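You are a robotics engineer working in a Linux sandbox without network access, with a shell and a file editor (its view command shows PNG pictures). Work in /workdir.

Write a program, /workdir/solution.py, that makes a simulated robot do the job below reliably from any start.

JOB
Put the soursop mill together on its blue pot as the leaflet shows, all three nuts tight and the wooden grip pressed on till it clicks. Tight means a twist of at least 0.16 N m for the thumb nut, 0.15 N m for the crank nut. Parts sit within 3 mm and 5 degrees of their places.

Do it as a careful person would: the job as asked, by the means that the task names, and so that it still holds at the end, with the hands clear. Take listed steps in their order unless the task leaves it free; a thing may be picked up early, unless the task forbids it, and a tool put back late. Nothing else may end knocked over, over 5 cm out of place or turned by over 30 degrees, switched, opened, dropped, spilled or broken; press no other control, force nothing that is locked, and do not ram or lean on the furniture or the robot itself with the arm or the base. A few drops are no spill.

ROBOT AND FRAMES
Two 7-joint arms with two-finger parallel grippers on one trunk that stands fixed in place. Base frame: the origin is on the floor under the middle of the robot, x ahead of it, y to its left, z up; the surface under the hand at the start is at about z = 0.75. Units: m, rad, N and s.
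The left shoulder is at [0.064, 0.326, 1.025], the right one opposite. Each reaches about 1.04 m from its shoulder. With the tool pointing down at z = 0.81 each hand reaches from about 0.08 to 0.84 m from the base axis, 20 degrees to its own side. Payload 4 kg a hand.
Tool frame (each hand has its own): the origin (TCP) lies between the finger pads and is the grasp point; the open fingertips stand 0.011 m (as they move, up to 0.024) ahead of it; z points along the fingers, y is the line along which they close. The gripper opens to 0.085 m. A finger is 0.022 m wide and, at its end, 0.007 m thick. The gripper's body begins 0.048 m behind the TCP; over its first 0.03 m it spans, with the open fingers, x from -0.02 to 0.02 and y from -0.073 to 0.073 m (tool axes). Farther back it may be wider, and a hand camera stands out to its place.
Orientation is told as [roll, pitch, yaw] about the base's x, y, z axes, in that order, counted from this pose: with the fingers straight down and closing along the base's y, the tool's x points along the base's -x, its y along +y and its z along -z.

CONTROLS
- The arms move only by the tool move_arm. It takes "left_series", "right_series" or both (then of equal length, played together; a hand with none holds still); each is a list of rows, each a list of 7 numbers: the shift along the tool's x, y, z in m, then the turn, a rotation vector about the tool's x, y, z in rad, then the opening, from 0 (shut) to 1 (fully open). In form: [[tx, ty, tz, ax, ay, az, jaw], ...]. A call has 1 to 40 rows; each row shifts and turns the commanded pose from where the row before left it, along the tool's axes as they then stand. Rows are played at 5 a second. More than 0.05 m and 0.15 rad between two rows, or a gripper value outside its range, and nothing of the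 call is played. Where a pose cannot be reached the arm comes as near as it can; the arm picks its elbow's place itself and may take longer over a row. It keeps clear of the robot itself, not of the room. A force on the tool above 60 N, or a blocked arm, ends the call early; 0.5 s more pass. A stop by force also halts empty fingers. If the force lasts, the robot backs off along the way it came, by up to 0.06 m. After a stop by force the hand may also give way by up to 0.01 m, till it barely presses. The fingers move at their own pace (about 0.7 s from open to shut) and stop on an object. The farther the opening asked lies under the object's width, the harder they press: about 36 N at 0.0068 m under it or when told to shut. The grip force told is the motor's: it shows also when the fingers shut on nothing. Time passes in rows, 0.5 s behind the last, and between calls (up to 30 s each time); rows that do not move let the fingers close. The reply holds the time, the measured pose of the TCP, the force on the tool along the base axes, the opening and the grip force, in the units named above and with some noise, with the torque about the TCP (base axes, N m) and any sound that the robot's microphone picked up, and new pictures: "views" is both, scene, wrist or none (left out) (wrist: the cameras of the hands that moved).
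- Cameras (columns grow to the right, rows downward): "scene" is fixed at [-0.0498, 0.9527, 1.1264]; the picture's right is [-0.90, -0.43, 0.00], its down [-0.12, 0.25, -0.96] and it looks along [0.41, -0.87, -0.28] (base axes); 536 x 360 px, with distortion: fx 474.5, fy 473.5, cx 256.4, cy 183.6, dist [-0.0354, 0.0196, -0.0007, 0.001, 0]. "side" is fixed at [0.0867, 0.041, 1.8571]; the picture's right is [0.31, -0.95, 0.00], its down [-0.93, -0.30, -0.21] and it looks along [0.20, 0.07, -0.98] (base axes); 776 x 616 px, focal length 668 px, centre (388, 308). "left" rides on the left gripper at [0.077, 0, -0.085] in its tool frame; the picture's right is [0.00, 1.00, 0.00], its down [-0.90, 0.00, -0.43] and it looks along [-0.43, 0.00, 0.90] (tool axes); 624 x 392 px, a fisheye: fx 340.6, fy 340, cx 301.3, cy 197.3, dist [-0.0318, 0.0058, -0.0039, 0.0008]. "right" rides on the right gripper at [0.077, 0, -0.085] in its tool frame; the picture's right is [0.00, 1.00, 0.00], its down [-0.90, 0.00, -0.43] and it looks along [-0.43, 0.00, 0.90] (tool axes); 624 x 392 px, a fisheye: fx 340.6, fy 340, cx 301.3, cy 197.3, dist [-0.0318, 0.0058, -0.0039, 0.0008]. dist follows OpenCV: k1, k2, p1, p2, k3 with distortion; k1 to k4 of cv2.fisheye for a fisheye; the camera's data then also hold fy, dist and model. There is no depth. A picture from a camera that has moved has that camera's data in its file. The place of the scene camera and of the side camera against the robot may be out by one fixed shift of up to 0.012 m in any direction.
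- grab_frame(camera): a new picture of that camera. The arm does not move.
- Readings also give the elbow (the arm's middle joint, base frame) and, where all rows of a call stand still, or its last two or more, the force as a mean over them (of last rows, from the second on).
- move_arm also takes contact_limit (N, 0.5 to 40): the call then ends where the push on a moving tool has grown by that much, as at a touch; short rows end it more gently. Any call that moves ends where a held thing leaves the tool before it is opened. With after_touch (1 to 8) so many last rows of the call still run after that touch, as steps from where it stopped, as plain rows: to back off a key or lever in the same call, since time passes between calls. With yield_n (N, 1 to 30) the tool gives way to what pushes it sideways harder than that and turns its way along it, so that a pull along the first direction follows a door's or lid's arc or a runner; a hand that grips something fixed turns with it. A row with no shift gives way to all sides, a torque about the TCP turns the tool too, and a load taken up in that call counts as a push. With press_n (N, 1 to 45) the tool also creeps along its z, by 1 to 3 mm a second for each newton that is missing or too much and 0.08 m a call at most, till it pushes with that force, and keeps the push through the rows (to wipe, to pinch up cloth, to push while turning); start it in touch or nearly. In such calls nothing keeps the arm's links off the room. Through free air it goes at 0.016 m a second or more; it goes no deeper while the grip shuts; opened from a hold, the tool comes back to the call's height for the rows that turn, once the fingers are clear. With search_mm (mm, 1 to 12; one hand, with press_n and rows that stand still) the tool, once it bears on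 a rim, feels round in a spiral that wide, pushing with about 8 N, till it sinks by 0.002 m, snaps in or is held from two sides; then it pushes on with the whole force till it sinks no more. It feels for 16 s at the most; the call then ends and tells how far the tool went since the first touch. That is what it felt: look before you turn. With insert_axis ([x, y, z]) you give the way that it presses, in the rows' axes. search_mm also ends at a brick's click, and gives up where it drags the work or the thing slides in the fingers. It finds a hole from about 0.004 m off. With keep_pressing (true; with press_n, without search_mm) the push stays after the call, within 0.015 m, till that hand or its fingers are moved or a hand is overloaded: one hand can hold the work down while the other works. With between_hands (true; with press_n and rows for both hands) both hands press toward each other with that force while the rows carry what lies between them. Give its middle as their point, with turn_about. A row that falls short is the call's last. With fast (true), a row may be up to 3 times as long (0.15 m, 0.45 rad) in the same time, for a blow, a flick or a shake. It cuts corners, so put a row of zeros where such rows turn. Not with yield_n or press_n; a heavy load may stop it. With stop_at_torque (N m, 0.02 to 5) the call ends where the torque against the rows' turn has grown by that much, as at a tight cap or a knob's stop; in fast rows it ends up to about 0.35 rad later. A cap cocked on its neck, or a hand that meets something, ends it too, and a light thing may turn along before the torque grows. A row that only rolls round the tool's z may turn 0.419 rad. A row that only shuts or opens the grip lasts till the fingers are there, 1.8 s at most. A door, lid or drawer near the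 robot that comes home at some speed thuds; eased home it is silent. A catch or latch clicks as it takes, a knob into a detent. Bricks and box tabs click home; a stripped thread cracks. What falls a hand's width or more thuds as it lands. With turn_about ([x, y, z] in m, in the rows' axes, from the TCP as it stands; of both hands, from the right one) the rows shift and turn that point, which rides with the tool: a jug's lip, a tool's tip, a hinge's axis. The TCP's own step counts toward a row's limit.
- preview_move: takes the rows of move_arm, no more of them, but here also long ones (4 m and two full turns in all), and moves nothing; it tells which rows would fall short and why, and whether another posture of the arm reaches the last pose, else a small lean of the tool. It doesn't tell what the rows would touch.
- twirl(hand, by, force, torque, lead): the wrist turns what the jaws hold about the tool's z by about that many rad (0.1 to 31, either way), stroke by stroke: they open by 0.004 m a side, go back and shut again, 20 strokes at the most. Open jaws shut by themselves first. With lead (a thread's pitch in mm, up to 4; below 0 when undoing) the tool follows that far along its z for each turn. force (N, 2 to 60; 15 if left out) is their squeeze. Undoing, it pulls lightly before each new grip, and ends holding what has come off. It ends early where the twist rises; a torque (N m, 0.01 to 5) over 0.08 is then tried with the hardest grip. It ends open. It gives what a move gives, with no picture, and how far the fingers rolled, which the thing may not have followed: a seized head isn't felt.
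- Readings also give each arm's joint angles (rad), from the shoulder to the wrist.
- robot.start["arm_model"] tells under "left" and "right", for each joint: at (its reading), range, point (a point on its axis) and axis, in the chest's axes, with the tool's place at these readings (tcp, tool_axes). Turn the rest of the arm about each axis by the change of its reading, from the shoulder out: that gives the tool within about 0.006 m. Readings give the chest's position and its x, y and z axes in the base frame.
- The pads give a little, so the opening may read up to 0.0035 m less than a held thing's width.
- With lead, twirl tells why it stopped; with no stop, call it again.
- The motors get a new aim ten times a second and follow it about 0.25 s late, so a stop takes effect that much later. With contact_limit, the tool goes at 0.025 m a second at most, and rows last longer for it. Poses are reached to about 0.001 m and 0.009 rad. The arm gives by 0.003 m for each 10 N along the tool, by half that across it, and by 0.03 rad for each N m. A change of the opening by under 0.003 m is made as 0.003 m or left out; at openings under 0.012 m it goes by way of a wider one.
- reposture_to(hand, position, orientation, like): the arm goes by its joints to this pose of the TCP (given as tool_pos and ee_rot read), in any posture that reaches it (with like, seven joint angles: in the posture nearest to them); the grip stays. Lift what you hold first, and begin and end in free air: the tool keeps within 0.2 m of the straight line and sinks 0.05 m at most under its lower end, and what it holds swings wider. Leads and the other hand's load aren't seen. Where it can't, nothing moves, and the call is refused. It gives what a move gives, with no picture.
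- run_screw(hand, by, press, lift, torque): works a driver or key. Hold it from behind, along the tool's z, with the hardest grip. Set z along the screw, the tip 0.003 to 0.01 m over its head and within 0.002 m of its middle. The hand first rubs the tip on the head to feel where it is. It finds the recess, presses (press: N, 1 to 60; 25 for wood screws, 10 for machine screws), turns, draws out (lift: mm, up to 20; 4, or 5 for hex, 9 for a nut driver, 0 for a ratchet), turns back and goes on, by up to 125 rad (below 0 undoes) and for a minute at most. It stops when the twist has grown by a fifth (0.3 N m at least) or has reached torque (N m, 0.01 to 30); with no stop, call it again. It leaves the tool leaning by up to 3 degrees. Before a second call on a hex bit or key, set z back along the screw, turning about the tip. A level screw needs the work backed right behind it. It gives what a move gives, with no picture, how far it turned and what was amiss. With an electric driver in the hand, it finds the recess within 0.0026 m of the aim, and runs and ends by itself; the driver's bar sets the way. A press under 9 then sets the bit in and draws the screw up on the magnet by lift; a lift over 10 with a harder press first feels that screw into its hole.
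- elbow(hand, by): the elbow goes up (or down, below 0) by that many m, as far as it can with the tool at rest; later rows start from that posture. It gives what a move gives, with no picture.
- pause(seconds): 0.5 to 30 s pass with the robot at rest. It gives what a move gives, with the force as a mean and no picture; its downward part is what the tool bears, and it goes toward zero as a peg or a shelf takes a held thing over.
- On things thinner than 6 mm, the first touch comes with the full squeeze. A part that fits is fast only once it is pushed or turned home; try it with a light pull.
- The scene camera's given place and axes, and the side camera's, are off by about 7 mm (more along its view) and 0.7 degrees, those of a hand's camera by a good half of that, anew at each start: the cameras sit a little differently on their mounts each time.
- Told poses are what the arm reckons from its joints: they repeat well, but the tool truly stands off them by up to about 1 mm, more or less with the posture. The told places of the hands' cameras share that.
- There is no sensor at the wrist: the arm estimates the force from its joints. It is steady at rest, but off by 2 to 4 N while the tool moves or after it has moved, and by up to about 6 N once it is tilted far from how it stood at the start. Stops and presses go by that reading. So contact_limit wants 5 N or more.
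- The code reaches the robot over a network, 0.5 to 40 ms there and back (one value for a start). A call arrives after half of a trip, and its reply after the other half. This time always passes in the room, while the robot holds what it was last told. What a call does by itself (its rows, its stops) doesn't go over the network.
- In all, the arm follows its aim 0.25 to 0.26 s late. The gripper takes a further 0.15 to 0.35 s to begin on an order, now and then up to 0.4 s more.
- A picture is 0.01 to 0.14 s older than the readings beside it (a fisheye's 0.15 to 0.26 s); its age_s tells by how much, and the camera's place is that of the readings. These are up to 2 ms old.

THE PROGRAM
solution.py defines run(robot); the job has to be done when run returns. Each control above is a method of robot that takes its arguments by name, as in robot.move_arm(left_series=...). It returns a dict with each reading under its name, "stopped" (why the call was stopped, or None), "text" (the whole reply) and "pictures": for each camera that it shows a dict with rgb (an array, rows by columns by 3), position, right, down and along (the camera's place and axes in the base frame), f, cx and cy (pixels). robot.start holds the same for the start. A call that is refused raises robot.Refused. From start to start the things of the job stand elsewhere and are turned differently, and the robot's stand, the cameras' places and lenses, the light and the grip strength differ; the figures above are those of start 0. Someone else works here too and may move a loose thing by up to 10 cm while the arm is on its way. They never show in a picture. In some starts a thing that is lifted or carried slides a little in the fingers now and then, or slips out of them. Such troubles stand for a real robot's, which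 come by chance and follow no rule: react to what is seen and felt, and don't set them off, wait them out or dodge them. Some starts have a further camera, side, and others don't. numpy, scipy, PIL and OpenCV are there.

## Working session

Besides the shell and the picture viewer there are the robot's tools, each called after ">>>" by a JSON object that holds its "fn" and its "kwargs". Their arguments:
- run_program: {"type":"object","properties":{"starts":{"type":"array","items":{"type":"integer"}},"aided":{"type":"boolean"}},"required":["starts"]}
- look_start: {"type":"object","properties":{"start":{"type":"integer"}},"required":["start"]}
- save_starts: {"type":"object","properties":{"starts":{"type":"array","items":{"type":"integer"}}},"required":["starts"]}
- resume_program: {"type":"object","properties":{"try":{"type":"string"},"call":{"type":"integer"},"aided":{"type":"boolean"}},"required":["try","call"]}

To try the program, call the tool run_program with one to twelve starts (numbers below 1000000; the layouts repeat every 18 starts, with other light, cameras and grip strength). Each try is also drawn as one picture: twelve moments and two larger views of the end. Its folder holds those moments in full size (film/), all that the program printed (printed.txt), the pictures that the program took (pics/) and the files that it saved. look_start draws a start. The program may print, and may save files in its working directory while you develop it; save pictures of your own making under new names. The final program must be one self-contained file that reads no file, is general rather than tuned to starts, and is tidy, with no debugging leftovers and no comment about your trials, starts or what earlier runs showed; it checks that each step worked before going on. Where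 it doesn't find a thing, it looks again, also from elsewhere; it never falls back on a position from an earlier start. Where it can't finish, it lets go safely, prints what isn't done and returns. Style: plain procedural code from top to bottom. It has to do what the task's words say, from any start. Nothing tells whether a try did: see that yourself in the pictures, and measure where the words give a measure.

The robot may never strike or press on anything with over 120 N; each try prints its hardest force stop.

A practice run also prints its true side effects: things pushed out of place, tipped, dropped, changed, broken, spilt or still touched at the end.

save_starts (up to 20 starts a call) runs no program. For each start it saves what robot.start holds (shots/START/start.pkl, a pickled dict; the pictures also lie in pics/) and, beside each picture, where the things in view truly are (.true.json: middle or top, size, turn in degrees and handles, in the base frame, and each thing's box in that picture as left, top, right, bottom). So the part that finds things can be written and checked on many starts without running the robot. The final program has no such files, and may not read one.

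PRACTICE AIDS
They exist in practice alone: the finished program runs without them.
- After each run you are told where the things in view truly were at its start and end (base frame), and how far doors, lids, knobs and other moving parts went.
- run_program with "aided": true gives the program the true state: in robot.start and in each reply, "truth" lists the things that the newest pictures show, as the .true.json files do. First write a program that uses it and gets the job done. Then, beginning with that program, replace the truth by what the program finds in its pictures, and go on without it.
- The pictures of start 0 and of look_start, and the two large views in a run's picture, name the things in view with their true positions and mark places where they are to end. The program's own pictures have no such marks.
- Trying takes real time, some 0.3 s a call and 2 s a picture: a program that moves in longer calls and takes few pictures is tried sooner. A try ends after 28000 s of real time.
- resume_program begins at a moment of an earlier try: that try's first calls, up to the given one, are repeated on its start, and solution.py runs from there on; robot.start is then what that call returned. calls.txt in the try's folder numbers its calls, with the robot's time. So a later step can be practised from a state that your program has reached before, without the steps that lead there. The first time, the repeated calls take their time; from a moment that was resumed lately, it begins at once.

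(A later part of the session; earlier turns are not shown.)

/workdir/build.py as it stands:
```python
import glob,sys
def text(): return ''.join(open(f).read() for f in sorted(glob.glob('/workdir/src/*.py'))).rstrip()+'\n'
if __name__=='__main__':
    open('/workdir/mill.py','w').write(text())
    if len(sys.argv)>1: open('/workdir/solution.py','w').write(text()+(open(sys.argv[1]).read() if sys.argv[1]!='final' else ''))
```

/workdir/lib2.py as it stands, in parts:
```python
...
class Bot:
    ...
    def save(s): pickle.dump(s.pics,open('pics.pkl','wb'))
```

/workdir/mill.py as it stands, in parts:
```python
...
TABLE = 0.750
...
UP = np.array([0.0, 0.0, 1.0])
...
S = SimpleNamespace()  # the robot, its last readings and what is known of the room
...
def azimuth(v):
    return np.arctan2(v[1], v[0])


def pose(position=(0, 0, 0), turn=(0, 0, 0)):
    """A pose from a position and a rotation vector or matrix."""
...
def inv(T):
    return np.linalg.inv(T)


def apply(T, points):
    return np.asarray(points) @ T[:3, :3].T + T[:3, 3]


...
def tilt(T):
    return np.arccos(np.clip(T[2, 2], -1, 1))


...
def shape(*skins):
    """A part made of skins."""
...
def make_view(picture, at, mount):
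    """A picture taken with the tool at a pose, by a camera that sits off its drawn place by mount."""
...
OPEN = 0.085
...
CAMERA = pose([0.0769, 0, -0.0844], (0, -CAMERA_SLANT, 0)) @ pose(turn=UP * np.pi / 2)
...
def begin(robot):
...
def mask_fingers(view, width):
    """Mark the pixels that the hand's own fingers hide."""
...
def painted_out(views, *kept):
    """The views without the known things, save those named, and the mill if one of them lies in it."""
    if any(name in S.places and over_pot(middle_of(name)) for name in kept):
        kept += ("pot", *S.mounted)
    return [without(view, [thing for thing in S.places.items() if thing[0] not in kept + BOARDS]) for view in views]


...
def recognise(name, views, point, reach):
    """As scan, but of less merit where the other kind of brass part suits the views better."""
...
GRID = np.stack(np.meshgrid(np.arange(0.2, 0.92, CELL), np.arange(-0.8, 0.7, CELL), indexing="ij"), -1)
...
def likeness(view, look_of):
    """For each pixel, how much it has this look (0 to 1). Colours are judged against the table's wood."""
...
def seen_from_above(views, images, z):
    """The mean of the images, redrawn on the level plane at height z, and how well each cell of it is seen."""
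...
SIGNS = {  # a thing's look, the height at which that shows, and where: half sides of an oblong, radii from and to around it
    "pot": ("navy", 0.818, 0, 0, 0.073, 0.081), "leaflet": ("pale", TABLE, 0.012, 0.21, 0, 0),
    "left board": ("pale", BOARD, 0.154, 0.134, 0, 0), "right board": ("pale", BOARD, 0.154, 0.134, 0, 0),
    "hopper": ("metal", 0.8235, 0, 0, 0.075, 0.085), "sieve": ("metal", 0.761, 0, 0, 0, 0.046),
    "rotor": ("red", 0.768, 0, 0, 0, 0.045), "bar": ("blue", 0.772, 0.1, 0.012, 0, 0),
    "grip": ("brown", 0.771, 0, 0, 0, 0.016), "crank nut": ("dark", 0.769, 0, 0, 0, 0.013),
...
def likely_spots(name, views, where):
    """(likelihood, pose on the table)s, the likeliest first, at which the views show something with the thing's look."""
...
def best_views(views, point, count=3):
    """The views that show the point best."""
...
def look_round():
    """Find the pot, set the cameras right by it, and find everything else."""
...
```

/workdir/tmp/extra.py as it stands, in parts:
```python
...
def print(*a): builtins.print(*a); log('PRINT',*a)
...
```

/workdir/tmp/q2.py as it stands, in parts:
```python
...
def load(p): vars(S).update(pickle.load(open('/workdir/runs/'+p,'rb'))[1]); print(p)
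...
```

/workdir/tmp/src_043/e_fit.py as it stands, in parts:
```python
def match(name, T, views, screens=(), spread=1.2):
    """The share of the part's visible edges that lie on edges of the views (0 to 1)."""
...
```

View /workdir/runs/043_start112/film.png

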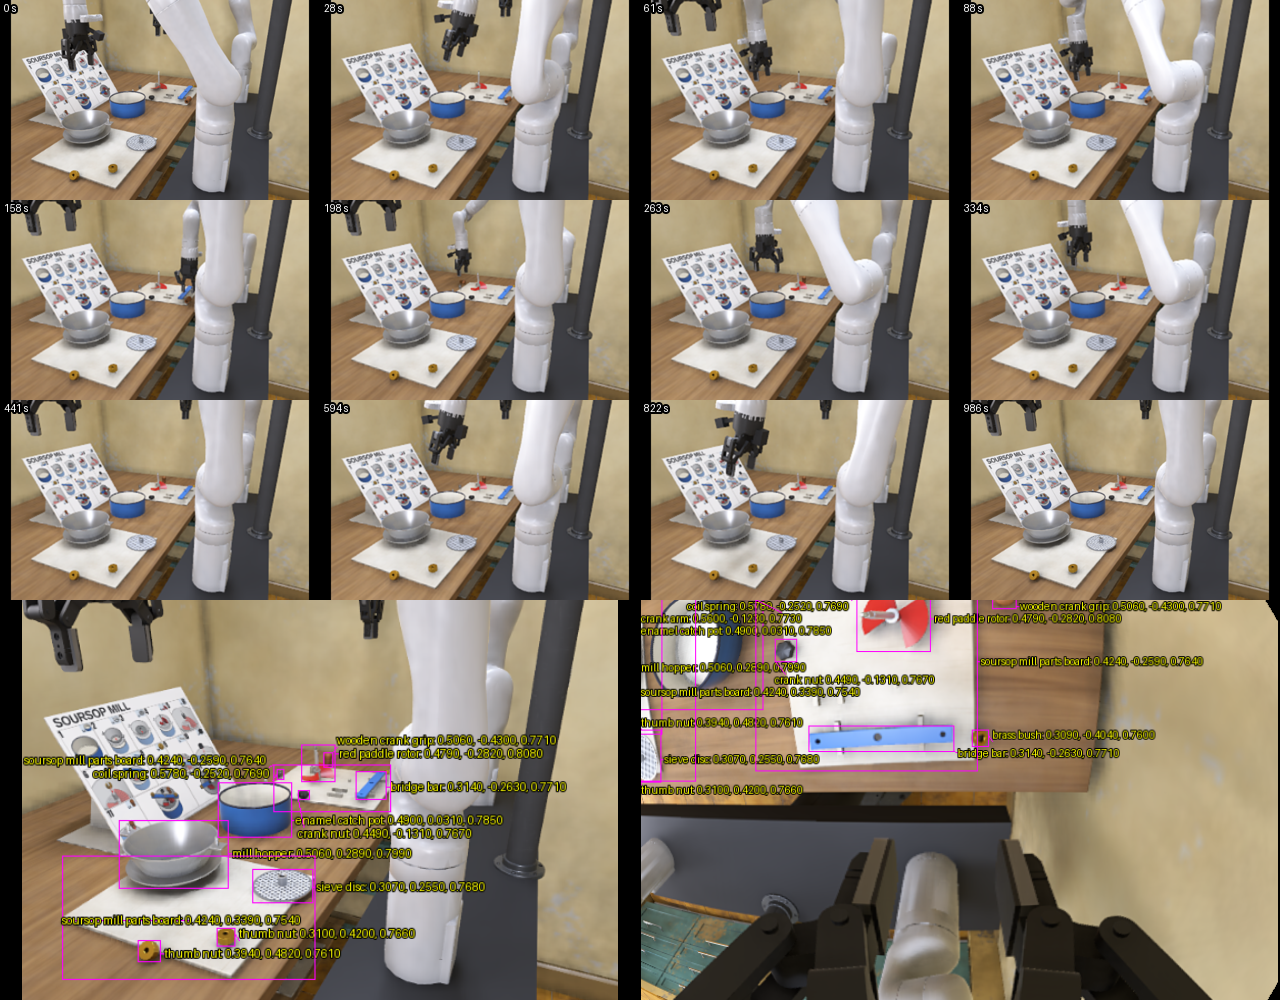

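```bash
cd /workdir && cat src/g_look.py && cat src/d_vision.py | head -70; ls runs/043_start112/pics | head -40 | tr '\n' ' '; cat runs/043_start112/pics/$(ls runs/043_start112/pics | grep json | sed -n 6p); head -c 2500 runs/043_start112/calls.txt
```

```text
# ---------------------------------------------------------------- looking

def mask_fingers(view, width):
    """Mark the pixels that the hand's own fingers hide."""
    for points in hand_points(width, 3)[:5].reshape(10, -1, 3):
        pixels = np.round(project(view, apply(view.tool, points))).astype(np.int32)
        cv2.fillConvexPoly(view.usable, cv2.convexHull(pixels), 0)
    view.usable[view.rgb.max(2) == 0] = 0
    view.usable = cv2.erode(view.usable, np.ones((5, 5), np.uint8), borderValue=0)


def without(view, things):
    """The view without the pixels that show these (name, pose)s."""
    covered = np.zeros_like(view.usable)
    for name, T in things:
        part = PARTS[name]
        front = ((apply(inv(T), view.pose[:3, 3]) - part.triangles[:, 0]) * part.normals).sum(1) > 0
        for triangle in np.round(project(view, apply(T, part.triangles[front]))).astype(np.int32):
            cv2.fillConvexPoly(covered, triangle, 1)
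    return SimpleNamespace(**{**vars(view), "usable": view.usable * (1 - cv2.dilate(covered, np.ones((5, 5))))})


def over_pot(point):
    return np.hypot(*(point - S.places["pot"][:3, 3])[:2]) < 0.07


def painted_out(views, *kept):
    """The views without the known things, save those named, and the mill if one of them lies in it."""
    if any(name in S.places and over_pot(middle_of(name)) for name in kept):
        kept += ("pot", *S.mounted)
    return [without(view, [thing for thing in S.places.items() if thing[0] not in kept + BOARDS]) for view in views]


def look(hand):
    """A view through the camera of the hand, which has to be at rest."""
    view = make_view(S.robot.grab_frame(camera=hand)["pictures"][hand], tool(hand), S.mount[hand])
    mask_fingers(view, width_of(hand))
    return view


def aimed_at(target, yaw, slant, distance):
    """The tool pose at which the camera looks at the target, at this slant from the vertical."""
    T = down_at((0, 0, 0), yaw) @ pose(turn=(0, CAMERA_SLANT - slant, 0))
    camera = T @ CAMERA
    return shifted(T, target - camera[:3, 2] * distance - camera[:3, 3])


def look_at(hand, target, viewpoints, distance):
    """Views of the target from as near each (yaw, slant) as the arm and the room allow."""
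    changes = sorted(((a, b, c) for a in (0, 0.35, -0.35, 0.7, -0.7) for b in (0, 0.2, -0.2, 0.4, -0.4)
                      for c in (0, 0.025, 0.05, 0.09)), key=lambda x: abs(x[0]) + 1.5 * abs(x[1]) + 9 * x[2])
    views = []
    for yaw, slant in viewpoints:
        for turn, lean, farther in changes:
            T = aimed_at(target, yaw + turn, slant + lean, distance + farther)
            if way_is_clear(hand, [T], 0.015) and travel(hand, T):
                views.append(look(hand))
                break
    return views


def circle(hand, target, distance):
    """Views from three sides with the hand upright over the target, so that the camera's errors cancel."""
    park(other(hand))
    if S.opening[hand] < 0.07:
        prepare(hand, OPEN)
    yaws = np.pi + np.array([-1.5, 0, 1.5]) * np.sign(tool(hand)[1, 0] or 1) * -1
    return look_at(hand, target, [(yaw, CAMERA_SLANT) for yaw in yaws], distance)


def survey(hand, again=0):
    """Views of the hand's half of the table from above; each time again, from other places."""
    park(other(hand))
    side, views = 1 if hand == "left" else -1, []
    for x, y in ((0.36, 0.36), (0.58, 0.36), (0.58, 0.18), (0.56, 0.0), (0.36, 0.12)):
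        target = [x, 0.05 + side * y, TABLE] + heading(2.4 * again) * [0.02, 0.06, 0] * (again > 0)
        if travel(hand, aimed_at(target, np.pi, 0.15, 0.39)):
            views.append(look(hand))
    return views


def calibrate(hand, overviews):
    """Measure how the camera sits on the hand, by the pot's rim; returns whether the views agree."""
    park(other(hand))
    tour = np.radians([(90, 5), (90, 40), (180, 30), (270, 40), (270, 5)])
    views = look_at(hand, apply(S.places["pot"], UP * 0.068), tour, 0.2)
    S.places["pot"], S.mount[hand] = fit_mount(hand, S.places["pot"], views)
    for view in overviews:
        view.pose = view.tool @ CAMERA @ S.mount[hand]
    agreeing = [view for view in overviews if match("rim", S.places["pot"], [view], spread=3) > 0.3]
    S.places["pot"], S.mount[hand] = fit_mount(hand, S.places["pot"], views + agreeing)
    for view in overviews:
        view.pose = view.tool @ CAMERA @ S.mount[hand]
    return len(views) >= 3 and min(match("rim", S.places["pot"], [view]) for view in views) > 0.35


# ---------------------------------------------------------------- pictures

def edge_directions(image):
    """For each pixel, the doubled direction of its edge, as a vector that is short where there is none."""
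    gx, gy = (cv2.Sobel(image, cv2.CV_32F, *order, scale=1 / 8) for order in ((1, 0), (0, 1)))
    xx, yy, xy, light = (values @ np.ones(3, np.float32) for values in (gx * gx, gy * gy, gx * gy, image))
    return np.dstack([xx - yy, 2 * xy]) / (xx + yy + (light / 60 + 2) ** 2)[..., None]


def make_view(picture, at, mount):
    """A picture taken with the tool at a pose, by a camera that sits off its drawn place by mount."""
    smooth = cv2.GaussianBlur(picture["rgb"].astype(np.float32), (0, 0), 0.6)
    return SimpleNamespace(tool=at, pose=at @ CAMERA @ mount, rgb=picture["rgb"], smooth=smooth, edges=edge_directions(smooth),
                           focal=np.array([picture["f"], picture.get("fy", picture["f"])]),
                           centre=np.array([picture["cx"], picture["cy"]]), dist=np.array(picture["dist"])[:4],
                           usable=np.ones(smooth.shape[:2], np.uint8))


def project(view, points):
    p = (points - view.pose[:3, 3]) @ view.pose[:3, :3]
    r = np.hypot(p[..., 0], p[..., 1]) + 1e-12
    angle = np.minimum(np.arctan2(r, p[..., 2]), 1.4)
    bent = angle * np.polyval([*view.dist[::-1], 1.0], angle ** 2)
    return p[..., :2] * (bent / r)[..., None] * view.focal + view.centre


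def sample(image, pixels, mode=cv2.INTER_LINEAR):
    """The image's values at an array of pixels; zero outside it."""
    flat = pixels.reshape(-1, 2).astype(np.float32)
    rows = np.resize(flat, (-(-len(flat) // 1024), 1024, 2))
    values = cv2.remap(image, rows, None, mode).reshape(-1, *image.shape[2:])
    return values[:len(flat)].reshape(*pixels.shape[:-1], *image.shape[2:])


def in_sight(view, pixels):
    return sample(view.usable, pixels, cv2.INTER_NEAREST) > 0


def pixels_and_normals(view, points, tangents):
    pixels = project(view, points)
    along = unit(project(view, points + tangents * 1e-4) - pixels)
    return pixels, np.stack([along[..., 1], -along[..., 0]], -1)


def nearest_edges(view, pixels, normals, spread):
    """How far along each normal the likeliest edge lies, and how sure that is (0 to 1)."""
    steps = np.arange(-np.ceil(2.5 * spread + 1), np.ceil(2.5 * spread + 1) + 0.1, 0.5)
    line = pixels[:, None] + steps[:, None] * normals[:, None]
    side = 1.2 * normals[:, None, ::-1] * [1, -1]
    colour = (sample(view.smooth, line - side) + sample(view.smooth, line) + sample(view.smooth, line + side)) / 3
    slope = np.linalg.norm(colour[:, 2:] - colour[:, :-2], axis=2)
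    before, here, after = slope[:, :-2], slope[:, 1:-1], slope[:, 2:]
    offset = steps[2:-2] + 0.25 * (after - before) / np.maximum(2 * here - before - after, 1e-3)
    contrast = here / (colour[:, 2:-2].mean(2) + 40)
    strength = contrast ** 2 / (contrast ** 2 + 0.08 ** 2) * (1 + np.minimum(contrast, 0.5)) / 1.5
    peak = (here > before) & (here >= after) & in_sight(view, line[:, 2:-2])
    likely = np.where(peak, strength * np.exp(-0.5 * np.minimum((offset / spread) ** 2, 50)), 0)
    best = likely.argmax(1)[:, None]
    return (np.take_along_axis(np.where(peak, offset, 0), best, 1)[:, 0], np.take_along_axis(likely, best, 1)[:, 0])


def edge_equations(view, points, tangents, weights, spread, about):
    """Offsets to the edges, their weights, and how a shift and a turn of the points would change them."""
    pixels, normals = pixels_and_normals(view, points, tangents)
    offset, sure = nearest_edges(view, pixels, normals, spread)
    by_shift = np.stack([((project(view, points + d) - pixels) * normals).sum(1) for d in np.eye(3) * 1e-5], 1) / 1e-5
    return offset, sure * weights * in_sight(view, pixels), np.c_[by_shift, np.cross(points - about, by_shift)]


000_left.json 000_left.png 000_right.json 000_right.png 000_scene.json 000_scene.png 000_side.json 000_side.png 007_left.json 007_left.png 010_left.json 010_left.png 014_left.json 014_left.png 017_left.json 017_left.png 021_left.json 021_left.png 027_right.json 027_right.png 031_right.json 031_right.png 034_right.json 034_right.png 038_right.json 038_right.png 041_right.json 041_right.png 045_right.json 045_right.png 048_right.json 048_right.png 052_right.json 052_right.png 056_right.json 056_right.png 059_right.json 059_right.png 066_left.json 066_left.png {"position": [0.6393, 0.4092, 1.135], "right": [-0.0024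, -1.0, -0.0063], "down": [-0.9888, 0.0014, 0.1492], "along": [-0.1492, 0.0066, -0.9888], "f": 340.6, "cx": 301.3, "cy": 197.3, "fy": 340.0, "dist": [-0.0318, 0.0058, -0.0039, 0.0008], "model": "fisheye", "age_s": 0.237}1 7.8 s reposture_to
2 8.9 s pause
3 15.9 s reposture_to
4 16.9 s pause
5 17.0 s grab_frame
6 18.9 s move_arm
7 20.0 s pause
8 20.0 s grab_frame
9 21.7 s move_arm
10 22.7 s pause
11 22.8 s grab_frame
12 24.7 s move_arm
13 25.7 s pause
14 25.7 s grab_frame
15 27.7 s move_arm
16 28.7 s pause
17 28.7 s grab_frame
18 33.0 s reposture_to
19 34.0 s pause
20 35.5 s move_arm
21 36.5 s pause
22 36.5 s grab_frame
23 38.5 s move_arm
24 39.5 s pause
25 39.5 s grab_frame
26 41.3 s move_arm
27 42.3 s pause
28 42.3 s grab_frame
29 44.2 s move_arm
30 45.2 s pause
31 45.2 s grab_frame
32 47.2 s move_arm
33 48.2 s pause
34 48.2 s grab_frame
35 52.4 s move_arm
36 53.4 s pause
37 53.5 s grab_frame
38 55.2 s move_arm
39 56.2 s pause
40 56.2 s grab_frame
41 61.2 s reposture_to
42 62.2 s pause
43 62.2 s grab_frame
44 65.6 s move_arm
45 66.7 s pause
46 66.7 s grab_frame
47 69.7 s reposture_to
48 70.7 s pause
49 70.7 s grab_frame
50 76.1 s reposture_to
51 77.1 s pause
52 80.8 s move_arm
53 81.8 s pause
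54 81.8 s grab_frame
55 83.5 s move_arm
56 84.6 s pause
57 84.6 s grab_frame
58 87.9 s move_arm
59 89.0 s pause
60 89.0 s grab_frame
61 92.3 s move_arm
62 93.3 s pause
63 93.4 s grab_frame
64 96.6 s reposture_to
65 97.6 s pause
66 97.6 s grab_frame
67 136.7 s reposture_to
68 137.7 s pause
69 140.9 s move_arm
70 141.9 s pause
71 141.9 s grab_frame
72 145.1 s move_arm
73 146.1 s pause
74 146.1 s grab_frame
75 149.3 s move_arm
76 150.3 s pause
77 150.3 s grab_frame
78 158.2 s move_arm
79 163.8 s move_arm
80 164.8 s pause
81 164.8 s grab_frame
82 165.8 s move_arm
83 166.8 s pause
84 168.6 s move_arm
85 170.3 s move_arm
86 170.3 s grab_frame
87 171.6 s move_arm
88 172.7 s move_arm
89 173.8 s pause
90 177.4 s reposture_to
91 178.4 s pause
92 178.4 s grab_frame
93 179.8 s move_arm
94 180.8 s pause
95 183.8 s move_arm
96 185.3 s move_arm
97 186.4 s move_arm
98 187.5 s move_arm
99 188.6 s pause
100 190.7 s move_arm
101 193.0 s move_arm
102 194.0 s pause
103 194.0 s grab_frame
104 197.2 s move_arm
105 198.2 s pause
106 198.2 s grab_frame
107 201.4 s move_arm
108 202.4 s pause
109 202.5 s grab_frame
110 207.2 s move_arm
111 208.3 s move_arm
112 209.3 s pause
113 217.6 s reposture_to
114 218.6 s move_arm
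115 219.6 s pause
116 219.6 s grab_frame
117 220.5 s move_arm
118 221.6 s pause
119 223.3 s move_arm
120 225.0 s move_arm
121 225.0 s grab_frame
122 226.3 s move_arm
123 227.5 s move_arm
124 228.5 s pause
125 234.9 s reposture_to
126 235.9 s pause
127 235.9 s grab_frame
128 237.3 s move_arm
```

```bash
cd /workdir && cat src/f_arm.py; cat tmp/fits.py | head -40; tail -60 runs/043_start107/calls.txt | cut -c1-150 | head -30
```

```text
# ---------------------------------------------------------------- arms

DOWN = pose(turn=(0, np.pi, 0))
OPEN = 0.085
WRIST = 0.3094
CAMERA_SLANT = 0.4448
CAMERA = pose([0.0769, 0, -0.0844], (0, -CAMERA_SLANT, 0)) @ pose(turn=UP * np.pi / 2)


def note(reply):
    S.now.update(reply)
    S.clicked |= any(sound in str(reply.get("heard")) for sound in ("snap", "click"))
    return reply


def reading(hand, name):
    return np.array(S.now[f"{hand}_{name}"], float)


def lose_aim(hand):
    """After a call that moves the hand by its own lights, its pose has to stand in for its aim."""
    S.aim[hand], S.samples[hand] = tool(hand), 0


def tool(hand):
    """The measured pose of the TCP."""
    turn = Rotation.from_euler("xyz", reading(hand, "ee_rot")).as_matrix()
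    return pose(reading(hand, "tool_pos"), turn @ DOWN[:3, :3])


def down_at(position, yaw=np.pi):
    return pose(position, UP * yaw) @ DOWN


HOME = {"left": down_at([0.36, 0.5, 1.15]), "right": down_at([0.36, -0.36, 1.15])}
EASY = np.array([0.2, 0.0, 1.2])  # a part is easy to stand up when its top points here


def other(hand):
    return HANDS[hand == "left"]


def width_of(hand):
    return float(reading(hand, "grip_width"))


def reach_of_tips(width):
    """How far the fingertips stand ahead of the TCP at this opening."""
    return np.sqrt(0.05715 ** 2 - (width / 2 - 0.0049) ** 2) - 0.0321


def forward(hand, joints):
    """The tool's pose, and a point and the direction of each joint's axis."""
    model = S.arms[hand]
    R, t = np.eye(3), np.zeros(3)
    points, axes = [], []
    for axis, point, change in zip(model["axis"], model["point"], joints - model["at"]):
        points.append(R @ point + t)
        axes.append(R @ axis)
        R = R @ cv2.Rodrigues(axis * change)[0]
        t = points[-1] - R @ point
    chest = np.array(S.now["chest position"])
    return pose(R @ model["tcp"] + t + chest, R @ model["tool_axes"].T), np.array(points) + chest, np.array(axes)


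def solve_joints(hand, goal, joints, free=np.ones(7)):
    """The joint angles that reach the goal with the least change, or None."""
    for _ in range(20):
        T, points, axes = forward(hand, joints)
        error = np.r_[goal[:3, 3] - T[:3, 3], 0.3 * turn_of(goal @ inv(T))]
        if np.abs(error).max() < 2e-4:
            return joints
        J = np.c_[np.cross(axes, T[:3, 3] - points), 0.3 * axes].T * free
        step = J.T @ np.linalg.solve(J @ J.T + 2e-5 * np.eye(6), error)
        joints = joints + step * min(1.0, 0.6 / np.abs(step).max())
    return None


def links(hand, joints):
    """Points along the arm."""
    points = forward(hand, joints)[1]
    return np.vstack([np.linspace(points[1], points[3], 8), np.linspace(points[3], points[5], 6), points[6]])


def allowed(hand, joints, margin=0.08):
    """Within the joints' ranges, with the elbow high, and the links off the wall, the trunk and the resting arm."""
    low, high = S.arms[hand]["range"].T
    if joints is None or (joints < low + margin).any() or (joints > high - margin).any():
        return False
    points = links(hand, joints)
    return (points[7:, 1].min() > S.wall + 0.075 and points[7:14, 2].min() > TABLE + 0.15 and points[13, 0] > 0.15
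            and np.linalg.norm(points[:, None] - S.resting[other(hand)], axis=2).min() > 0.09 + margin)


def shoulder(hand):
    return S.arms[hand]["point"][1] + S.now["chest position"]


def in_reach(hand, T):
    return 0.25 < np.linalg.norm(apply(T, -UP * WRIST) - shoulder(hand)) < 0.7325


def posture(hand, goal):
    """(strain, joints) of an easy elbow-up posture for the goal, or None."""
    if not in_reach(hand, goal):
        return None
    wrist = apply(goal, -UP * WRIST) - shoulder(hand)
    best = None
    for swivel in (0.0, 0.5, -0.5, 1.0, -1.0):
        if best and best[0] < abs(swivel) + 0.3:
            break
        seed = np.array([azimuth(wrist) * S.arms[hand]["axis"][0, 2], 0.6, swivel, 1.4, 0.0, 1.1, 0.0])
        seed[6] = -turn_of(inv(forward(hand, seed)[0]) @ goal)[2]
        found = solve_joints(hand, goal, seed, np.array([1, 1, 0, 1, 1, 1, 1]))
        if found is None:
            continue
        for joints in (wrap(found), wrap(found * [1, 1, 1, 1, 1, -1, 1] + [0, 0, 0, 0, np.pi, 0, np.pi])):
            strain = (abs(swivel) + 0.5 * abs(joints[4]) + 4 * max(0, 0.35 - abs(joints[5]))
                      + 2 * max(0, abs(joints[6]) - 2.4) + 2 * max(0, 0.45 - joints[3]))
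            if allowed(hand, joints) and (best is None or strain < best[0]):
                best = (strain, joints)
    return best


def between(A, B, count):
    """Even steps from A (left out) to B."""
    turn = turn_of(B @ inv(A))
    return [shifted(turned(A, turn * s, A[:3, 3]), (B[:3, 3] - A[:3, 3]) * s) for s in np.arange(1, count + 1) / count]


def step_count(A, B, shift=0.04, turn=0.13):
    return int(max(1, np.ceil(gap(A, B) / shift), np.ceil(np.linalg.norm(turn_of(inv(A) @ B)) / turn)))


def follow(hand, joints, goal):
    """The joints at the end of a straight move to the goal, or None if the arm cannot keep to it."""
    start = forward(hand, joints)[0]
    for T in between(start, goal, step_count(start, goal, 0.06, 0.3)):
        joints = solve_joints(hand, T, joints)
        if not allowed(hand, joints, 0.04):
            return None
    return joints


# ---------------------------------------------------------------- keeping clear

def hand_boxes(width):
    """Boxes (low corner, high corner) around the half of the hand with y > 0, in the tool's frame."""
    y, tip = width / 2 / MM, reach_of_tips(width) / MM
    return MM * np.array([
        [[-11, y, tip - 38], [11, y + 7.5, tip]],
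        [[-11, y, tip - 38], [11, y + 14, tip - 10]],
        [[-19, y, tip - 55], [19, y + 28, tip - 32]],
        [[-20, y * 0.8, -70], [20, max(y + 33, 54), tip - 52]],
        [[-20, 0, -100], [20, 64 + y / 4.5, -48]],
        [[-44, 0, -320], [44, 44, -70]],
        [[55, 0, -125], [100, 20, -66]],
        [[0, 0, -180], [95, 50, -120]]])


def hand_points(width, count=2):
    """A lattice of points in each of the hand's boxes, on both of its sides."""
    shares = np.indices([count] * 3).reshape(3, -1).T / (count - 1)
    low, high = hand_boxes(width).transpose(1, 0, 2)[:, :, None]
    half = low + shares * (high - low)
    return np.stack([half, half * [1, -1, 1]], 1)


def floor_under(points, margin=0.002):
    """The height of the table, or of a board that is taken as wider by the margin, under each point."""
    height = np.full(len(points), TABLE)
    for name in BOARDS:
        if name in S.places:
            height[(np.abs(apply(inv(S.places[name]), points)[:, :2]) < np.add([0.154, 0.134], margin)).all(1)] = BOARD
    return height


def obstacles(*left_out):
    """Points on all the things whose places are known."""
    clouds = [apply(T, PARTS[name].cloud) for name, T in S.places.items() if name not in left_out + BOARDS]
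    return np.vstack(clouds + [np.zeros((1, 3))])


def distance_to_hand(T, width, points):
    local = apply(inv(T), points)
    local = local[(np.abs(local[:, :2]) < 0.15).all(1) & (local[:, 2] < 0.08)]
    local[:, 1] = np.abs(local[:, 1])
    boxes = hand_boxes(width)
    outside = np.maximum(np.maximum(boxes[:, None, 0] - local, local - boxes[:, None, 1]), 0)
    return np.sqrt((outside ** 2).sum(2).min(initial=0.05 ** 2))


def clearance(T, width, points):
    """The least distance from the hand at T to the points, the wall and the table."""
    outer = apply(T, hand_points(width).reshape(-1, 3))
    return min(distance_to_hand(T, width, points), outer[:, 1].min() - S.wall, (outer[:, 2] - floor_under(outer)).min())


def way_is_clear(hand, poses, margin=0.012):
    """Whether the hand, with what it holds, keeps off everything at each of the poses."""
    points = np.r_[obstacles(), apply(tool(other(hand)), hand_points(width_of(other(hand)), 5).reshape(-1, 3))]
    for T in poses:
        if clearance(T, width_of(hand), points) < margin:
            return False
        if S.held[hand]:
            load = apply(T @ S.held[hand].pose, PARTS[S.held[hand].name].cloud)
            near = points[(np.abs(points - load.mean(0)) < np.ptp(load, axis=0) + 0.03).all(1)]
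            if load[:, 2].min() < BOARD + margin or len(near) and cKDTree(near).query(load[::3])[0].min() < margin:
                return False
    return True


# ---------------------------------------------------------------- moving

def check_load(hand):
    """Make sure that what the hand has taken is still between its fingers."""
    load = S.held[hand]
    if load and (width_of(hand) < max(0.5 * load.width, 0.001) or "left the tool" in (S.now["stopped"] or "")):
        S.held[hand] = None
        raise Trouble(f"the {load.name} slipped out of the fingers")


def play(hand, poses, **options):
    """Take the hand through the poses, one row each. Returns why it was stopped, or None."""
    for first in range(0, len(poses), 40):
        rows = []
        for T in poses[first:first + 40]:
            step = inv(S.aim[hand]) @ T
            rows.append([*map(float, step[:3, 3]), *map(float, turn_of(step)), float(S.opening[hand] / OPEN)])
            S.aim[hand] = T
        reply = note(S.robot.move_arm(**{hand + "_series": rows}, views="none", **options))
        if reply["stopped"] or "press_n" in options or "yield_n" in options:
            lose_aim(hand)
        check_load(hand)
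        if reply["stopped"]:
            return reply["stopped"]
    return None


def move(hand, goal, step=0.04, **options):
    """A straight move, with a short last row, which the arm follows most exactly. Returns why it was stopped."""
    start = S.aim[hand]
    count, fine = step_count(start, goal, step), step_count(start, goal, 0.004, 0.04)
    poses = between(start, goal, count)
    if fine > 2 * count:
        poses.insert(-1, between(start, goal, fine)[-2])
    return play(hand, poses, **options)


def rest(seconds=0.5):
    note(S.robot.pause(seconds=seconds))


def glide(hand, goal, step=0.04):
    """A straight move through free air, ending at rest. The readings refine the aim, which is not told."""
    stopped = move(hand, goal, step)
    if stopped:
        raise Trouble(f"the {hand} hand met something: {stopped}")
    rest()
    S.samples[hand] = min(S.samples[hand] + 1, 4)
    S.aim[hand] = between(goal, tool(hand), S.samples[hand])[0]
    if gap(goal, tool(hand)) > 0.005:
        S.aim[hand] = tool(hand)
        raise Trouble(f"the {hand} hand fell short of {goal[:3, 3].round(3)}")


def set_opening(hand, width):
    """Open or shut the fingers; returns the width that they come to."""
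    S.opening[hand] = float(np.clip(width, 0, OPEN))
    play(hand, [S.aim[hand]] * 3)
    return width_of(hand)


def prepare(hand, width):
    """Set the opening of the empty hand, after rising as far as the fingers need for that."""
    here, points = tool(hand), obstacles()
    rise = next((up for up in (0, 0.02, 0.04, 0.07) if clearance(shifted(here, UP * up), width, points) > 0.012), 0.1)
    if rise:
        glide(hand, shifted(S.aim[hand], UP * rise))
    set_opening(hand, width)


def swing(hand, goal, first, last, splits=2):
    """Go to the goal by the joints, from the first posture to the last; in halves where the arm refuses the whole."""
    angles = Rotation.from_matrix(goal[:3, :3] @ DOWN[:3, :3]).as_euler("xyz")
    try:
        reply = note(S.robot.reposture_to(hand=hand, position=goal[:3, 3].tolist(), orientation=angles.tolist(),
                                          like=last.tolist()))
    except S.robot.Refused:
        middle = (first + last) / 2
        return (splits > 0 and swing(hand, forward(hand, middle)[0], first, middle, splits - 1)
                and swing(hand, goal, middle, last, splits - 1))
    lose_aim(hand)
    check_load(hand)
    if reply["stopped"]:
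        raise Trouble(f"the {hand} arm met something: {reply['stopped']}")
    return True


def joint_way(first, last):
    return np.linspace(first, last, int(np.abs(last - first).max() / 0.06) + 3)[1:-1]


def travel(hand, goal):
    """Go to the goal in an easy posture, rising on the way as far as is needed; False if there is no clear way."""
    start, here = tool(hand), reading(hand, "joint angles")
    last = posture(hand, goal)
    if last is None:
        return False
    straight = follow(hand, here, goal) if step_count(start, goal) < 15 or gap(start, goal) < 0.1 else None
    if (straight is not None and np.abs(straight - last[1]).max() < 0.5
            and way_is_clear(hand, between(start, goal, 2 * step_count(start, goal))[:-1])):
        glide(hand, goal)
        return True
    for height in min(start[2, 3], goal[2, 3]) + np.array([0, 0.03, 0.06, 0.1, 0.14, 0.19, 0.25]):
        raised, over = (shifted(T, UP * max(0, height - T[2, 3])) for T in (start, goal))
        first, second = follow(hand, here, raised), follow(hand, last[1], over)
        if gap(start, raised) < MM:
            first = here
        if first is None or second is None:
            continue
        if not way_is_clear(hand, [forward(hand, joints)[0] for joints in joint_way(first, second)] + between(goal, over, 4)):
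            continue
        if gap(start, raised) > MM:
            glide(hand, raised)
        if swing(hand, over, first, second):
            glide(hand, goal) if gap(goal, over) > MM else rest()
            return True
        start, here = tool(hand), reading(hand, "joint angles")
    return False


def detour(hand, goal):
    """Swing to some posture, found by trial, from which the way to the goal is clear; False if there is none."""
    here, last = reading(hand, "joint angles"), posture(hand, goal)
    for spread in np.linspace(0.05, 0.6, 400 if last else 0):
        via = here + (last[1] - here) * S.chance.uniform(0, 1, 7) + S.chance.normal(0, spread, 7)
        way = np.r_[joint_way(here, via), joint_way(via, last[1])]
        if (all(allowed(hand, joints, 0.02) for joints in [via, *way[len(way) // 4::3]])
                and way_is_clear(hand, (forward(hand, joints)[0] for joints in way[:-3]), 0.008)
                and swing(hand, forward(hand, via)[0], here, via)):
            return True
        here = reading(hand, "joint angles")
    return False


def go(hand, goal):
    """Travel to the goal, by a detour or by way of the hand's resting place if need be."""
    if not (travel(hand, goal) or detour(hand, goal) and travel(hand, goal)
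            or (travel(hand, HOME[hand]) or detour(hand, HOME[hand])) and travel(hand, goal)):
        raise Trouble(f"no clear way for the {hand} hand to {goal[:3, 3].round(3)}")


def park(hand):
    if gap(tool(hand), HOME[hand]) > 0.02:
        go(hand, HOME[hand])


def begin(robot):
    S.robot, S.now = robot, dict(robot.start)
    S.arms = {hand: {key: np.array(value, float) for key, value in robot.start["arm_model"][hand].items()}
              for hand in HANDS}
    S.aim = {hand: tool(hand) for hand in HANDS}
    S.samples = {hand: 0 for hand in HANDS}
    S.opening = {hand: OPEN for hand in HANDS}
    S.held = {hand: None for hand in HANDS}
    S.mount = {hand: np.eye(4) for hand in HANDS}
    S.places, S.mounted, S.fast, S.wrong, S.wall = {}, [], [], [], -0.49
    S.before, S.troubled, S.clicked = None, False, False
    S.searches, S.chance = dict.fromkeys(SEATS, 0), np.random.default_rng(0)
    S.resting = {hand: np.zeros((1, 3)) for hand in HANDS}
    S.resting = {hand: links(hand, posture(hand, HOME[hand])[1]) for hand in HANDS}


# contact sheet of fits: run dir, cols, selectors (call numbers or name)
import sys,pickle; sys.path.insert(0,'/workdir'); sys.path.insert(0,'/workdir/tmp')
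from geo import *
def stream(f):
    out=[]
    with open(f,'rb') as h:
        while True:
            try: out.append(pickle.load(h))
            except EOFError: return out
_V={}
def views_of(run):
    if run not in _V: _V[run]={r['id'][1]:r for r in stream(run+'/views.pkl')}
    return _V[run]
def view_of(r,P=None):
    rgb=r['rgb'].astype(np.float32)
    v=SimpleNamespace(hand=r['id'][2],id=r['id'],tool=r['reading'],pose=r['reading']@CAMERA@r['mount'],rgb=rgb,smooth=cv2.GaussianBlur(rgb,(0,0),0.6),focal=r['focal'],centre=r['centre'],dist=r['dist'],usable=np.ones(rgb.shape[:2],np.uint8),edges=edge_directions(cv2.GaussianBlur(rgb,(0,0),0.6)),rec=r)
    mask_fingers(v,r['width'])
    if P is not None: v.pose=P
    return v
if __name__=='__main__':
    run=glob.glob('/workdir/runs/'+sys.argv[1]+'*')[0]; cols=int(sys.argv[2]); sel=sys.argv[3:]; ims=[]; size=1500//cols
    for c,name,T,vs in stream(run+'/fits.pkl'):
        if sel and not any(s==str(c) or s==name or ('-' in s and int(s.split('-')[0])<=c<=int(s.split('-')[1])) for s in sel): continue
        for id,P in vs:
            v=view_of(views_of(id[0] if os.path.exists(id[0]) else run)[id[1]],P); v.rgb=v.rgb*(0.75+0.25*v.usable[...,None])
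            im=overlay(v,[(PARTS[name],T)],size=size); cv2.putText(im,f'{c} {name} v{id[1]}',(3,14),0,0.45,(0,255,255),1); ims.append(im)
    sheet(ims,cols)
993 2039.6 s grab_frame
994 2042.8 s move_arm
995 2043.8 s pause
996 2043.8 s grab_frame
997 2047.0 s move_arm
998 2048.0 s pause
999 2048.0 s grab_frame
1000 2056.9 s move_arm
1001 2057.9 s pause
1002 2059.0 s move_arm
1003 2063.5 s reposture_to
1004 2064.5 s pause
1005 2066.0 s move_arm
1006 2067.0 s pause
1007 2068.9 s move_arm
1008 2069.9 s pause
1009 2073.5 s move_arm
1010 2074.5 s pause
1011 2075.6 s move_arm
1012 2076.6 s pause
1013 2077.7 s move_arm
1014 2078.7 s pause
1015 2079.8 s move_arm
1016 2080.8 s pause
1017 2081.9 s move_arm
1018 2082.9 s pause
1019 2084.0 s move_arm
1020 2085.0 s pause
1021 2086.7 s move_arm
1022 2087.7 s pause
```

```bash
cd /workdir && python3 build.py && cat > tmp/o1.py <<'E'
import sys,glob,json,pickle,time; sys.path.insert(0,'/workdir')
import mill; from mill import *
from PIL import Image
def start_dict():
    f=sorted(glob.glob('/workdir/shots/*/start.pkl'))[0]; return pickle.load(open(f,'rb'))
def setup(run):
    begin(SimpleNamespace(start=start_dict()))
    files=[f for f in sorted(glob.glob(run+'/pics/*.json'),key=lambda f:int(f.split('/')[-1].split('_')[0])) if not f.split('/')[-1].startswith('000')]
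    return files
def view(f):
    d=json.load(open(f)); d['rgb']=np.array(Image.open(f[:-5]+'.png').convert('RGB')); hand='left' if 'left' in f.split('/')[-1] else 'right'
    R=np.array([d['right'],d['down'],d['along']]).T; u,_,vt=np.linalg.svd(R); P=pose(d['position'],u@vt)
    v=make_view(d,P@inv(CAMERA),S.mount[hand]); mask_fingers(v,OPEN); v.hand=hand; v.f=f; return v
def replay(run,stock=True):
    files=setup(run); it=iter(files)
    mill.survey=lambda hand,again=0:[view(next(it)) for _ in range(5)]
    mill.look_at=lambda hand,t,vp,d:[view(next(it)) for _ in vp]
    mill.park=lambda hand:None
    keep={}
    ts=mill.take_stock
    def grab(views,*a): keep['v']=views; stock and ts(views,*a)
    mill.take_stock=grab
    mill.look_round(); mill.take_stock=ts
    return keep['v'],files
if __name__=='__main__':
    run='/workdir/runs/043_start112'
    views,files=replay(run,False)
    for n,T in S.places.items(): print(n,T[:3,3].round(3),round(np.degrees(azimuth(T[:3,0]))))
    print('wall',S.wall,'table x',GRID[S.table][:,0].min(),GRID[S.table][:,0].max(),'y',GRID[S.table][:,1].min(),GRID[S.table][:,1].max())
    un=painted_out(views)
    for l,s in likely_spots('hopper',un,S.table)[:6]:
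        p=apply(s,UP*(SIGNS['hopper'][1]-TABLE)); near=best_views(un,p); sc,T=recognise('hopper',near,p,0.028)
        print('spot',round(l,2),p.round(3),len(near),round(sc,2),T[:3,3].round(3),round(np.degrees(tilt(T))))
    look_of,z=SIGNS['hopper'][:2]
    val,seen=seen_from_above(un,[likeness(v,look_of) for v in un],z)
    rgb=np.dstack([seen_from_above(views,[v.smooth[...,c] for v in views],z)[0] for c in range(3)])
    im=np.vstack([rgb,np.dstack([val*255*seen,S.table*90,seen*120])]).clip(0,255).astype(np.uint8)
    Image.fromarray(im).resize((im.shape[1]*3//2,im.shape[0]*3//2)).save('/workdir/tmp/o1.png')
    print([f.split('/')[-1][:-5] for f in files[20:70]])
E
timeout 200 python3 tmp/o1.py
```

```text
pot [0.49  0.031 0.75 ] 0
left board [0.424 0.338 0.75 ] 0
right board [ 0.424 -0.257  0.75 ] 2
leaflet [0.743 0.067 0.75 ] 2
stands [ 0.424 -0.257  0.75 ] 2
wall -0.5839999999999956 table x 0.23000000000000004 0.8540000000000005 y -0.5699999999999998 0.6540000000000012
spot 1.0 [0.508 0.288 0.824] 3 0.26 [0.506 0.288 0.758] 0
spot 0.76 [ 0.262 -0.228  0.824] 3 0.15 [ 0.251 -0.216  0.758] 0
spot 0.65 [ 0.396 -0.234  0.824] 3 0.1 [ 0.375 -0.258  0.758] 0
spot 0.63 [ 0.398 -0.3    0.824] 3 0.1 [ 0.381 -0.296  0.768] 0
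spot 0.59 [0.388 0.536 0.824] 3 0.11 [0.411 0.542 0.75 ] 0
spot 0.53 [ 0.324 -0.238  0.824] 3 0.11 [ 0.362 -0.26   0.758] 0
['086_right', '090_right', '093_right', '098_right', '104_right', '111_right', '123_right', '127_right', '130_right', '138_right', '144_right', '151_right', '164_left', '167_left', '171_left', '174_left', '177_left', '180_left', '186_right', '189_right', '192_right', '195_right', '199_right', '204_left', '207_left', '210_left', '213_left', '217_left', '220_left', '224_left', '227_left', '233_right', '236_right', '239_right', '242_right', '245_right', '251_left', '254_left', '257_left', '260_left', '263_left', '267_left', '270_left', '273_left', '279_right', '282_right', '285_right', '288_right', '291_right', '296_left']
```

View /workdir/tmp/o1.png

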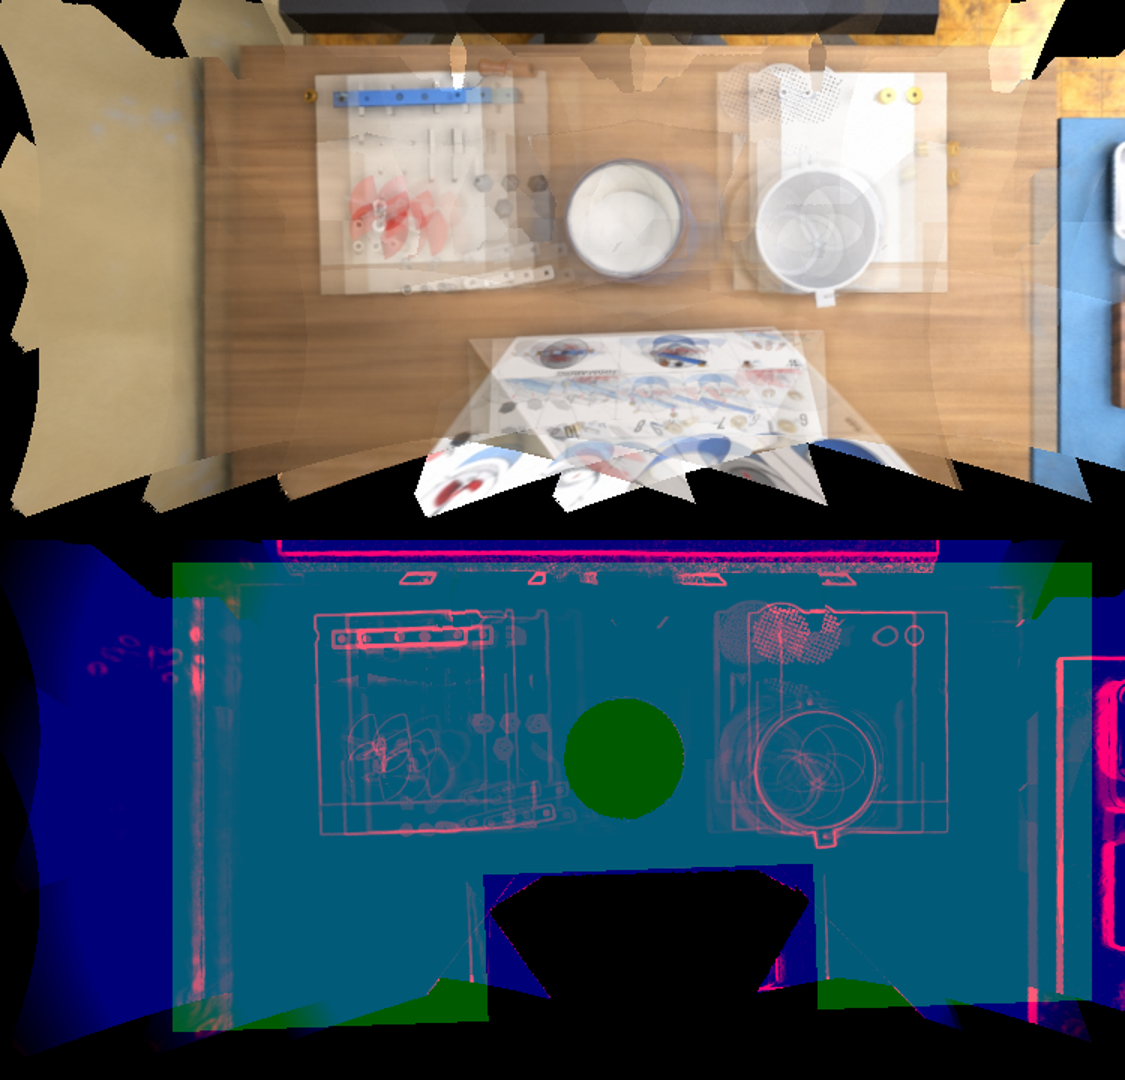

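```bash
cd /workdir && cat src/e_fit.py && cat > tmp/o2.py <<'E'
import sys; sys.path.insert(0,'/workdir/tmp')
from o1 import *
for s in range(103,115):
    files=setup(f'/workdir/runs/043_start{s}'); out=[]
    for grp in (files[:5],files[5:10]):
        im=np.array([np.array(Image.open(f[:-5]+'.png').convert('RGB'))[:260] for f in grp]).astype(float); g=im.mean(3)
        out.append((np.percentile(g,[50,90,99]).round().tolist(),round((im.min(3)>245).mean(),3)))
    print(s,out)
run='/workdir/runs/043_start112'
views,files=replay(run,False)
cl=[view(f) for f in files if f.split('/')[-1][:3] in ('164','167','171')]
sc,T=recognise('hopper',cl,np.array([.506,.288,.799]),0.012); print(sc,T[:3,3],[round(match('hopper',T,[v]),2) for v in cl])
Image.fromarray(np.vstack([np.hstack([v.rgb for v in cl[:2]]),np.hstack([cl[2].rgb,views[2].rgb])])).save('/workdir/tmp/o2.png')
E
timeout 200 python3 tmp/o2.py
```

```text
def match(name, T, views, screens=(), spread=1.2):
    """The share of the part's visible edges that lie on edges of the views (0 to 1)."""
    part, found, sought = PARTS[name], 0.0, 0.15 * len(views)
    for view in views:
        index, weights = contour(part, T, view, 160, screens)
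        if len(index):
            pixels, normals = pixels_and_normals(view, apply(T, part.points[index]), part.tangents[index] @ T[:3, :3].T)
            weights = weights * in_sight(view, pixels)
            found += (nearest_edges(view, pixels, normals, spread)[1] * weights).sum()
            sought += 0.85 * weights.sum()
    return found / sought


def fit(name, start, views, slack, spreads=(4, 3, 2, 1.5, 1, 1), screens=(), prior=None, about=None):
    """The pose near start that lays the part's edges on those of the views.

    slack tells how far it may well shift along, and turn about, each axis (from prior, if that is given).
    """
    part, T = PARTS[name], start
    prior = start if prior is None else prior
    about = part.middle if about is None else np.asarray(about)
    stiffness = 1 / np.array(slack, float) ** 2
    for spread in spreads:
        centre = apply(T, about)
        H, b = np.diag(stiffness), -stiffness * np.r_[centre - apply(prior, about), turn_of(T @ inv(prior))]
        for view in views:
            index, weights = contour(part, T, view, 200, screens)
            if len(index):
                offset, weights, J = edge_equations(view, apply(T, part.points[index]), part.tangents[index] @ T[:3, :3].T,
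                                                    weights * 90 / (spread + 0.5), spread, centre)
                H, b = H + J.T @ (J * weights[:, None]), b + J.T @ (weights * offset)
        step = np.linalg.solve(H, b)
        T = shifted(turned(T, step[3:], centre), step[:3])
    return T


def best_spin(name, T, views, hiding, most=24):
    """T, turned about its own z axis by up to so many degrees, as suits the views best."""
    return max((spun(T, angle) for angle in np.radians(np.arange(-most, most + 1, 2))),
               key=lambda T: match(name, T, views, hiding, 2.5))


def fit_mount(hand, T, views):
    """Fit the camera's place on the hand, and the pot's pose, to views of the pot's rim from several sides."""
    rim, mount = PARTS["rim"], S.mount[hand]
    stiffness = 1 / np.array([0.05, 0.05, 0.001] + [0.006] * 3 + [0.01] * 3) ** 2
    for spread in (10, 8, 8, 6, 5, 4, 3, 2, 2, 1.5, 1, 1):
        H, b = np.diag(stiffness), -stiffness * np.r_[0, 0, T[2, 3] - TABLE, mount[:3, 3], turn_of(mount)]
        for view in views:
            view.pose = view.tool @ CAMERA @ mount
            index, weights = contour(rim, T, view, 400)
            offset, weights, J = edge_equations(view, apply(T, rim.points[index]), rim.tangents[index] @ T[:3, :3].T,
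                                                weights * 200 / (spread + 0.5), spread, view.pose[:3, 3])
            J = np.c_[J[:, :3], -J[:, :3] @ view.pose[:3, :3], -J[:, 3:] @ view.pose[:3, :3]]
            H, b = H + J.T @ (J * weights[:, None]), b + J.T @ (weights * offset)
        step = np.linalg.solve(H, b)
        T, mount = shifted(T, step[:3]), mount @ pose(step[3:6], step[6:])
    for view in views:
        view.pose = view.tool @ CAMERA @ mount
    return T, mount


103 [([135.0, 222.0, 245.0], np.float64(0.009)), ([143.0, 243.0, 255.0], np.float64(0.077))]
104 [([124.0, 220.0, 243.0], np.float64(0.002)), ([153.0, 250.0, 255.0], np.float64(0.093))]
105 [([126.0, 214.0, 244.0], np.float64(0.008)), ([130.0, 222.0, 253.0], np.float64(0.016))]
106 [([179.0, 255.0, 255.0], np.float64(0.272)), ([136.0, 227.0, 247.0], np.float64(0.007))]
107 [([112.0, 205.0, 233.0], np.float64(0.001)), ([111.0, 181.0, 235.0], np.float64(0.0))]
108 [([124.0, 223.0, 247.0], np.float64(0.008)), ([124.0, 216.0, 242.0], np.float64(0.002))]
109 [([119.0, 204.0, 228.0], np.float64(0.0)), ([137.0, 234.0, 255.0], np.float64(0.031))]
110 [([133.0, 211.0, 238.0], np.float64(0.001)), ([156.0, 245.0, 255.0], np.float64(0.058))]
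111 [([123.0, 211.0, 241.0], np.float64(0.002)), ([140.0, 234.0, 254.0], np.float64(0.032))]
112 [([196.0, 255.0, 255.0], np.float64(0.33)), ([123.0, 208.0, 239.0], np.float64(0.003))]
113 [([124.0, 207.0, 239.0], np.float64(0.0)), ([122.0, 205.0, 234.0], np.float64(0.0))]
114 [([124.0, 209.0, 238.0], np.float64(0.004)), ([143.0, 235.0, 254.0], np.float64(0.021))]
0.29315824691713327 [0.50603146 0.28781178 0.75790126] [np.float64(0.0), np.float64(0.36), np.float64(0.37)]
```

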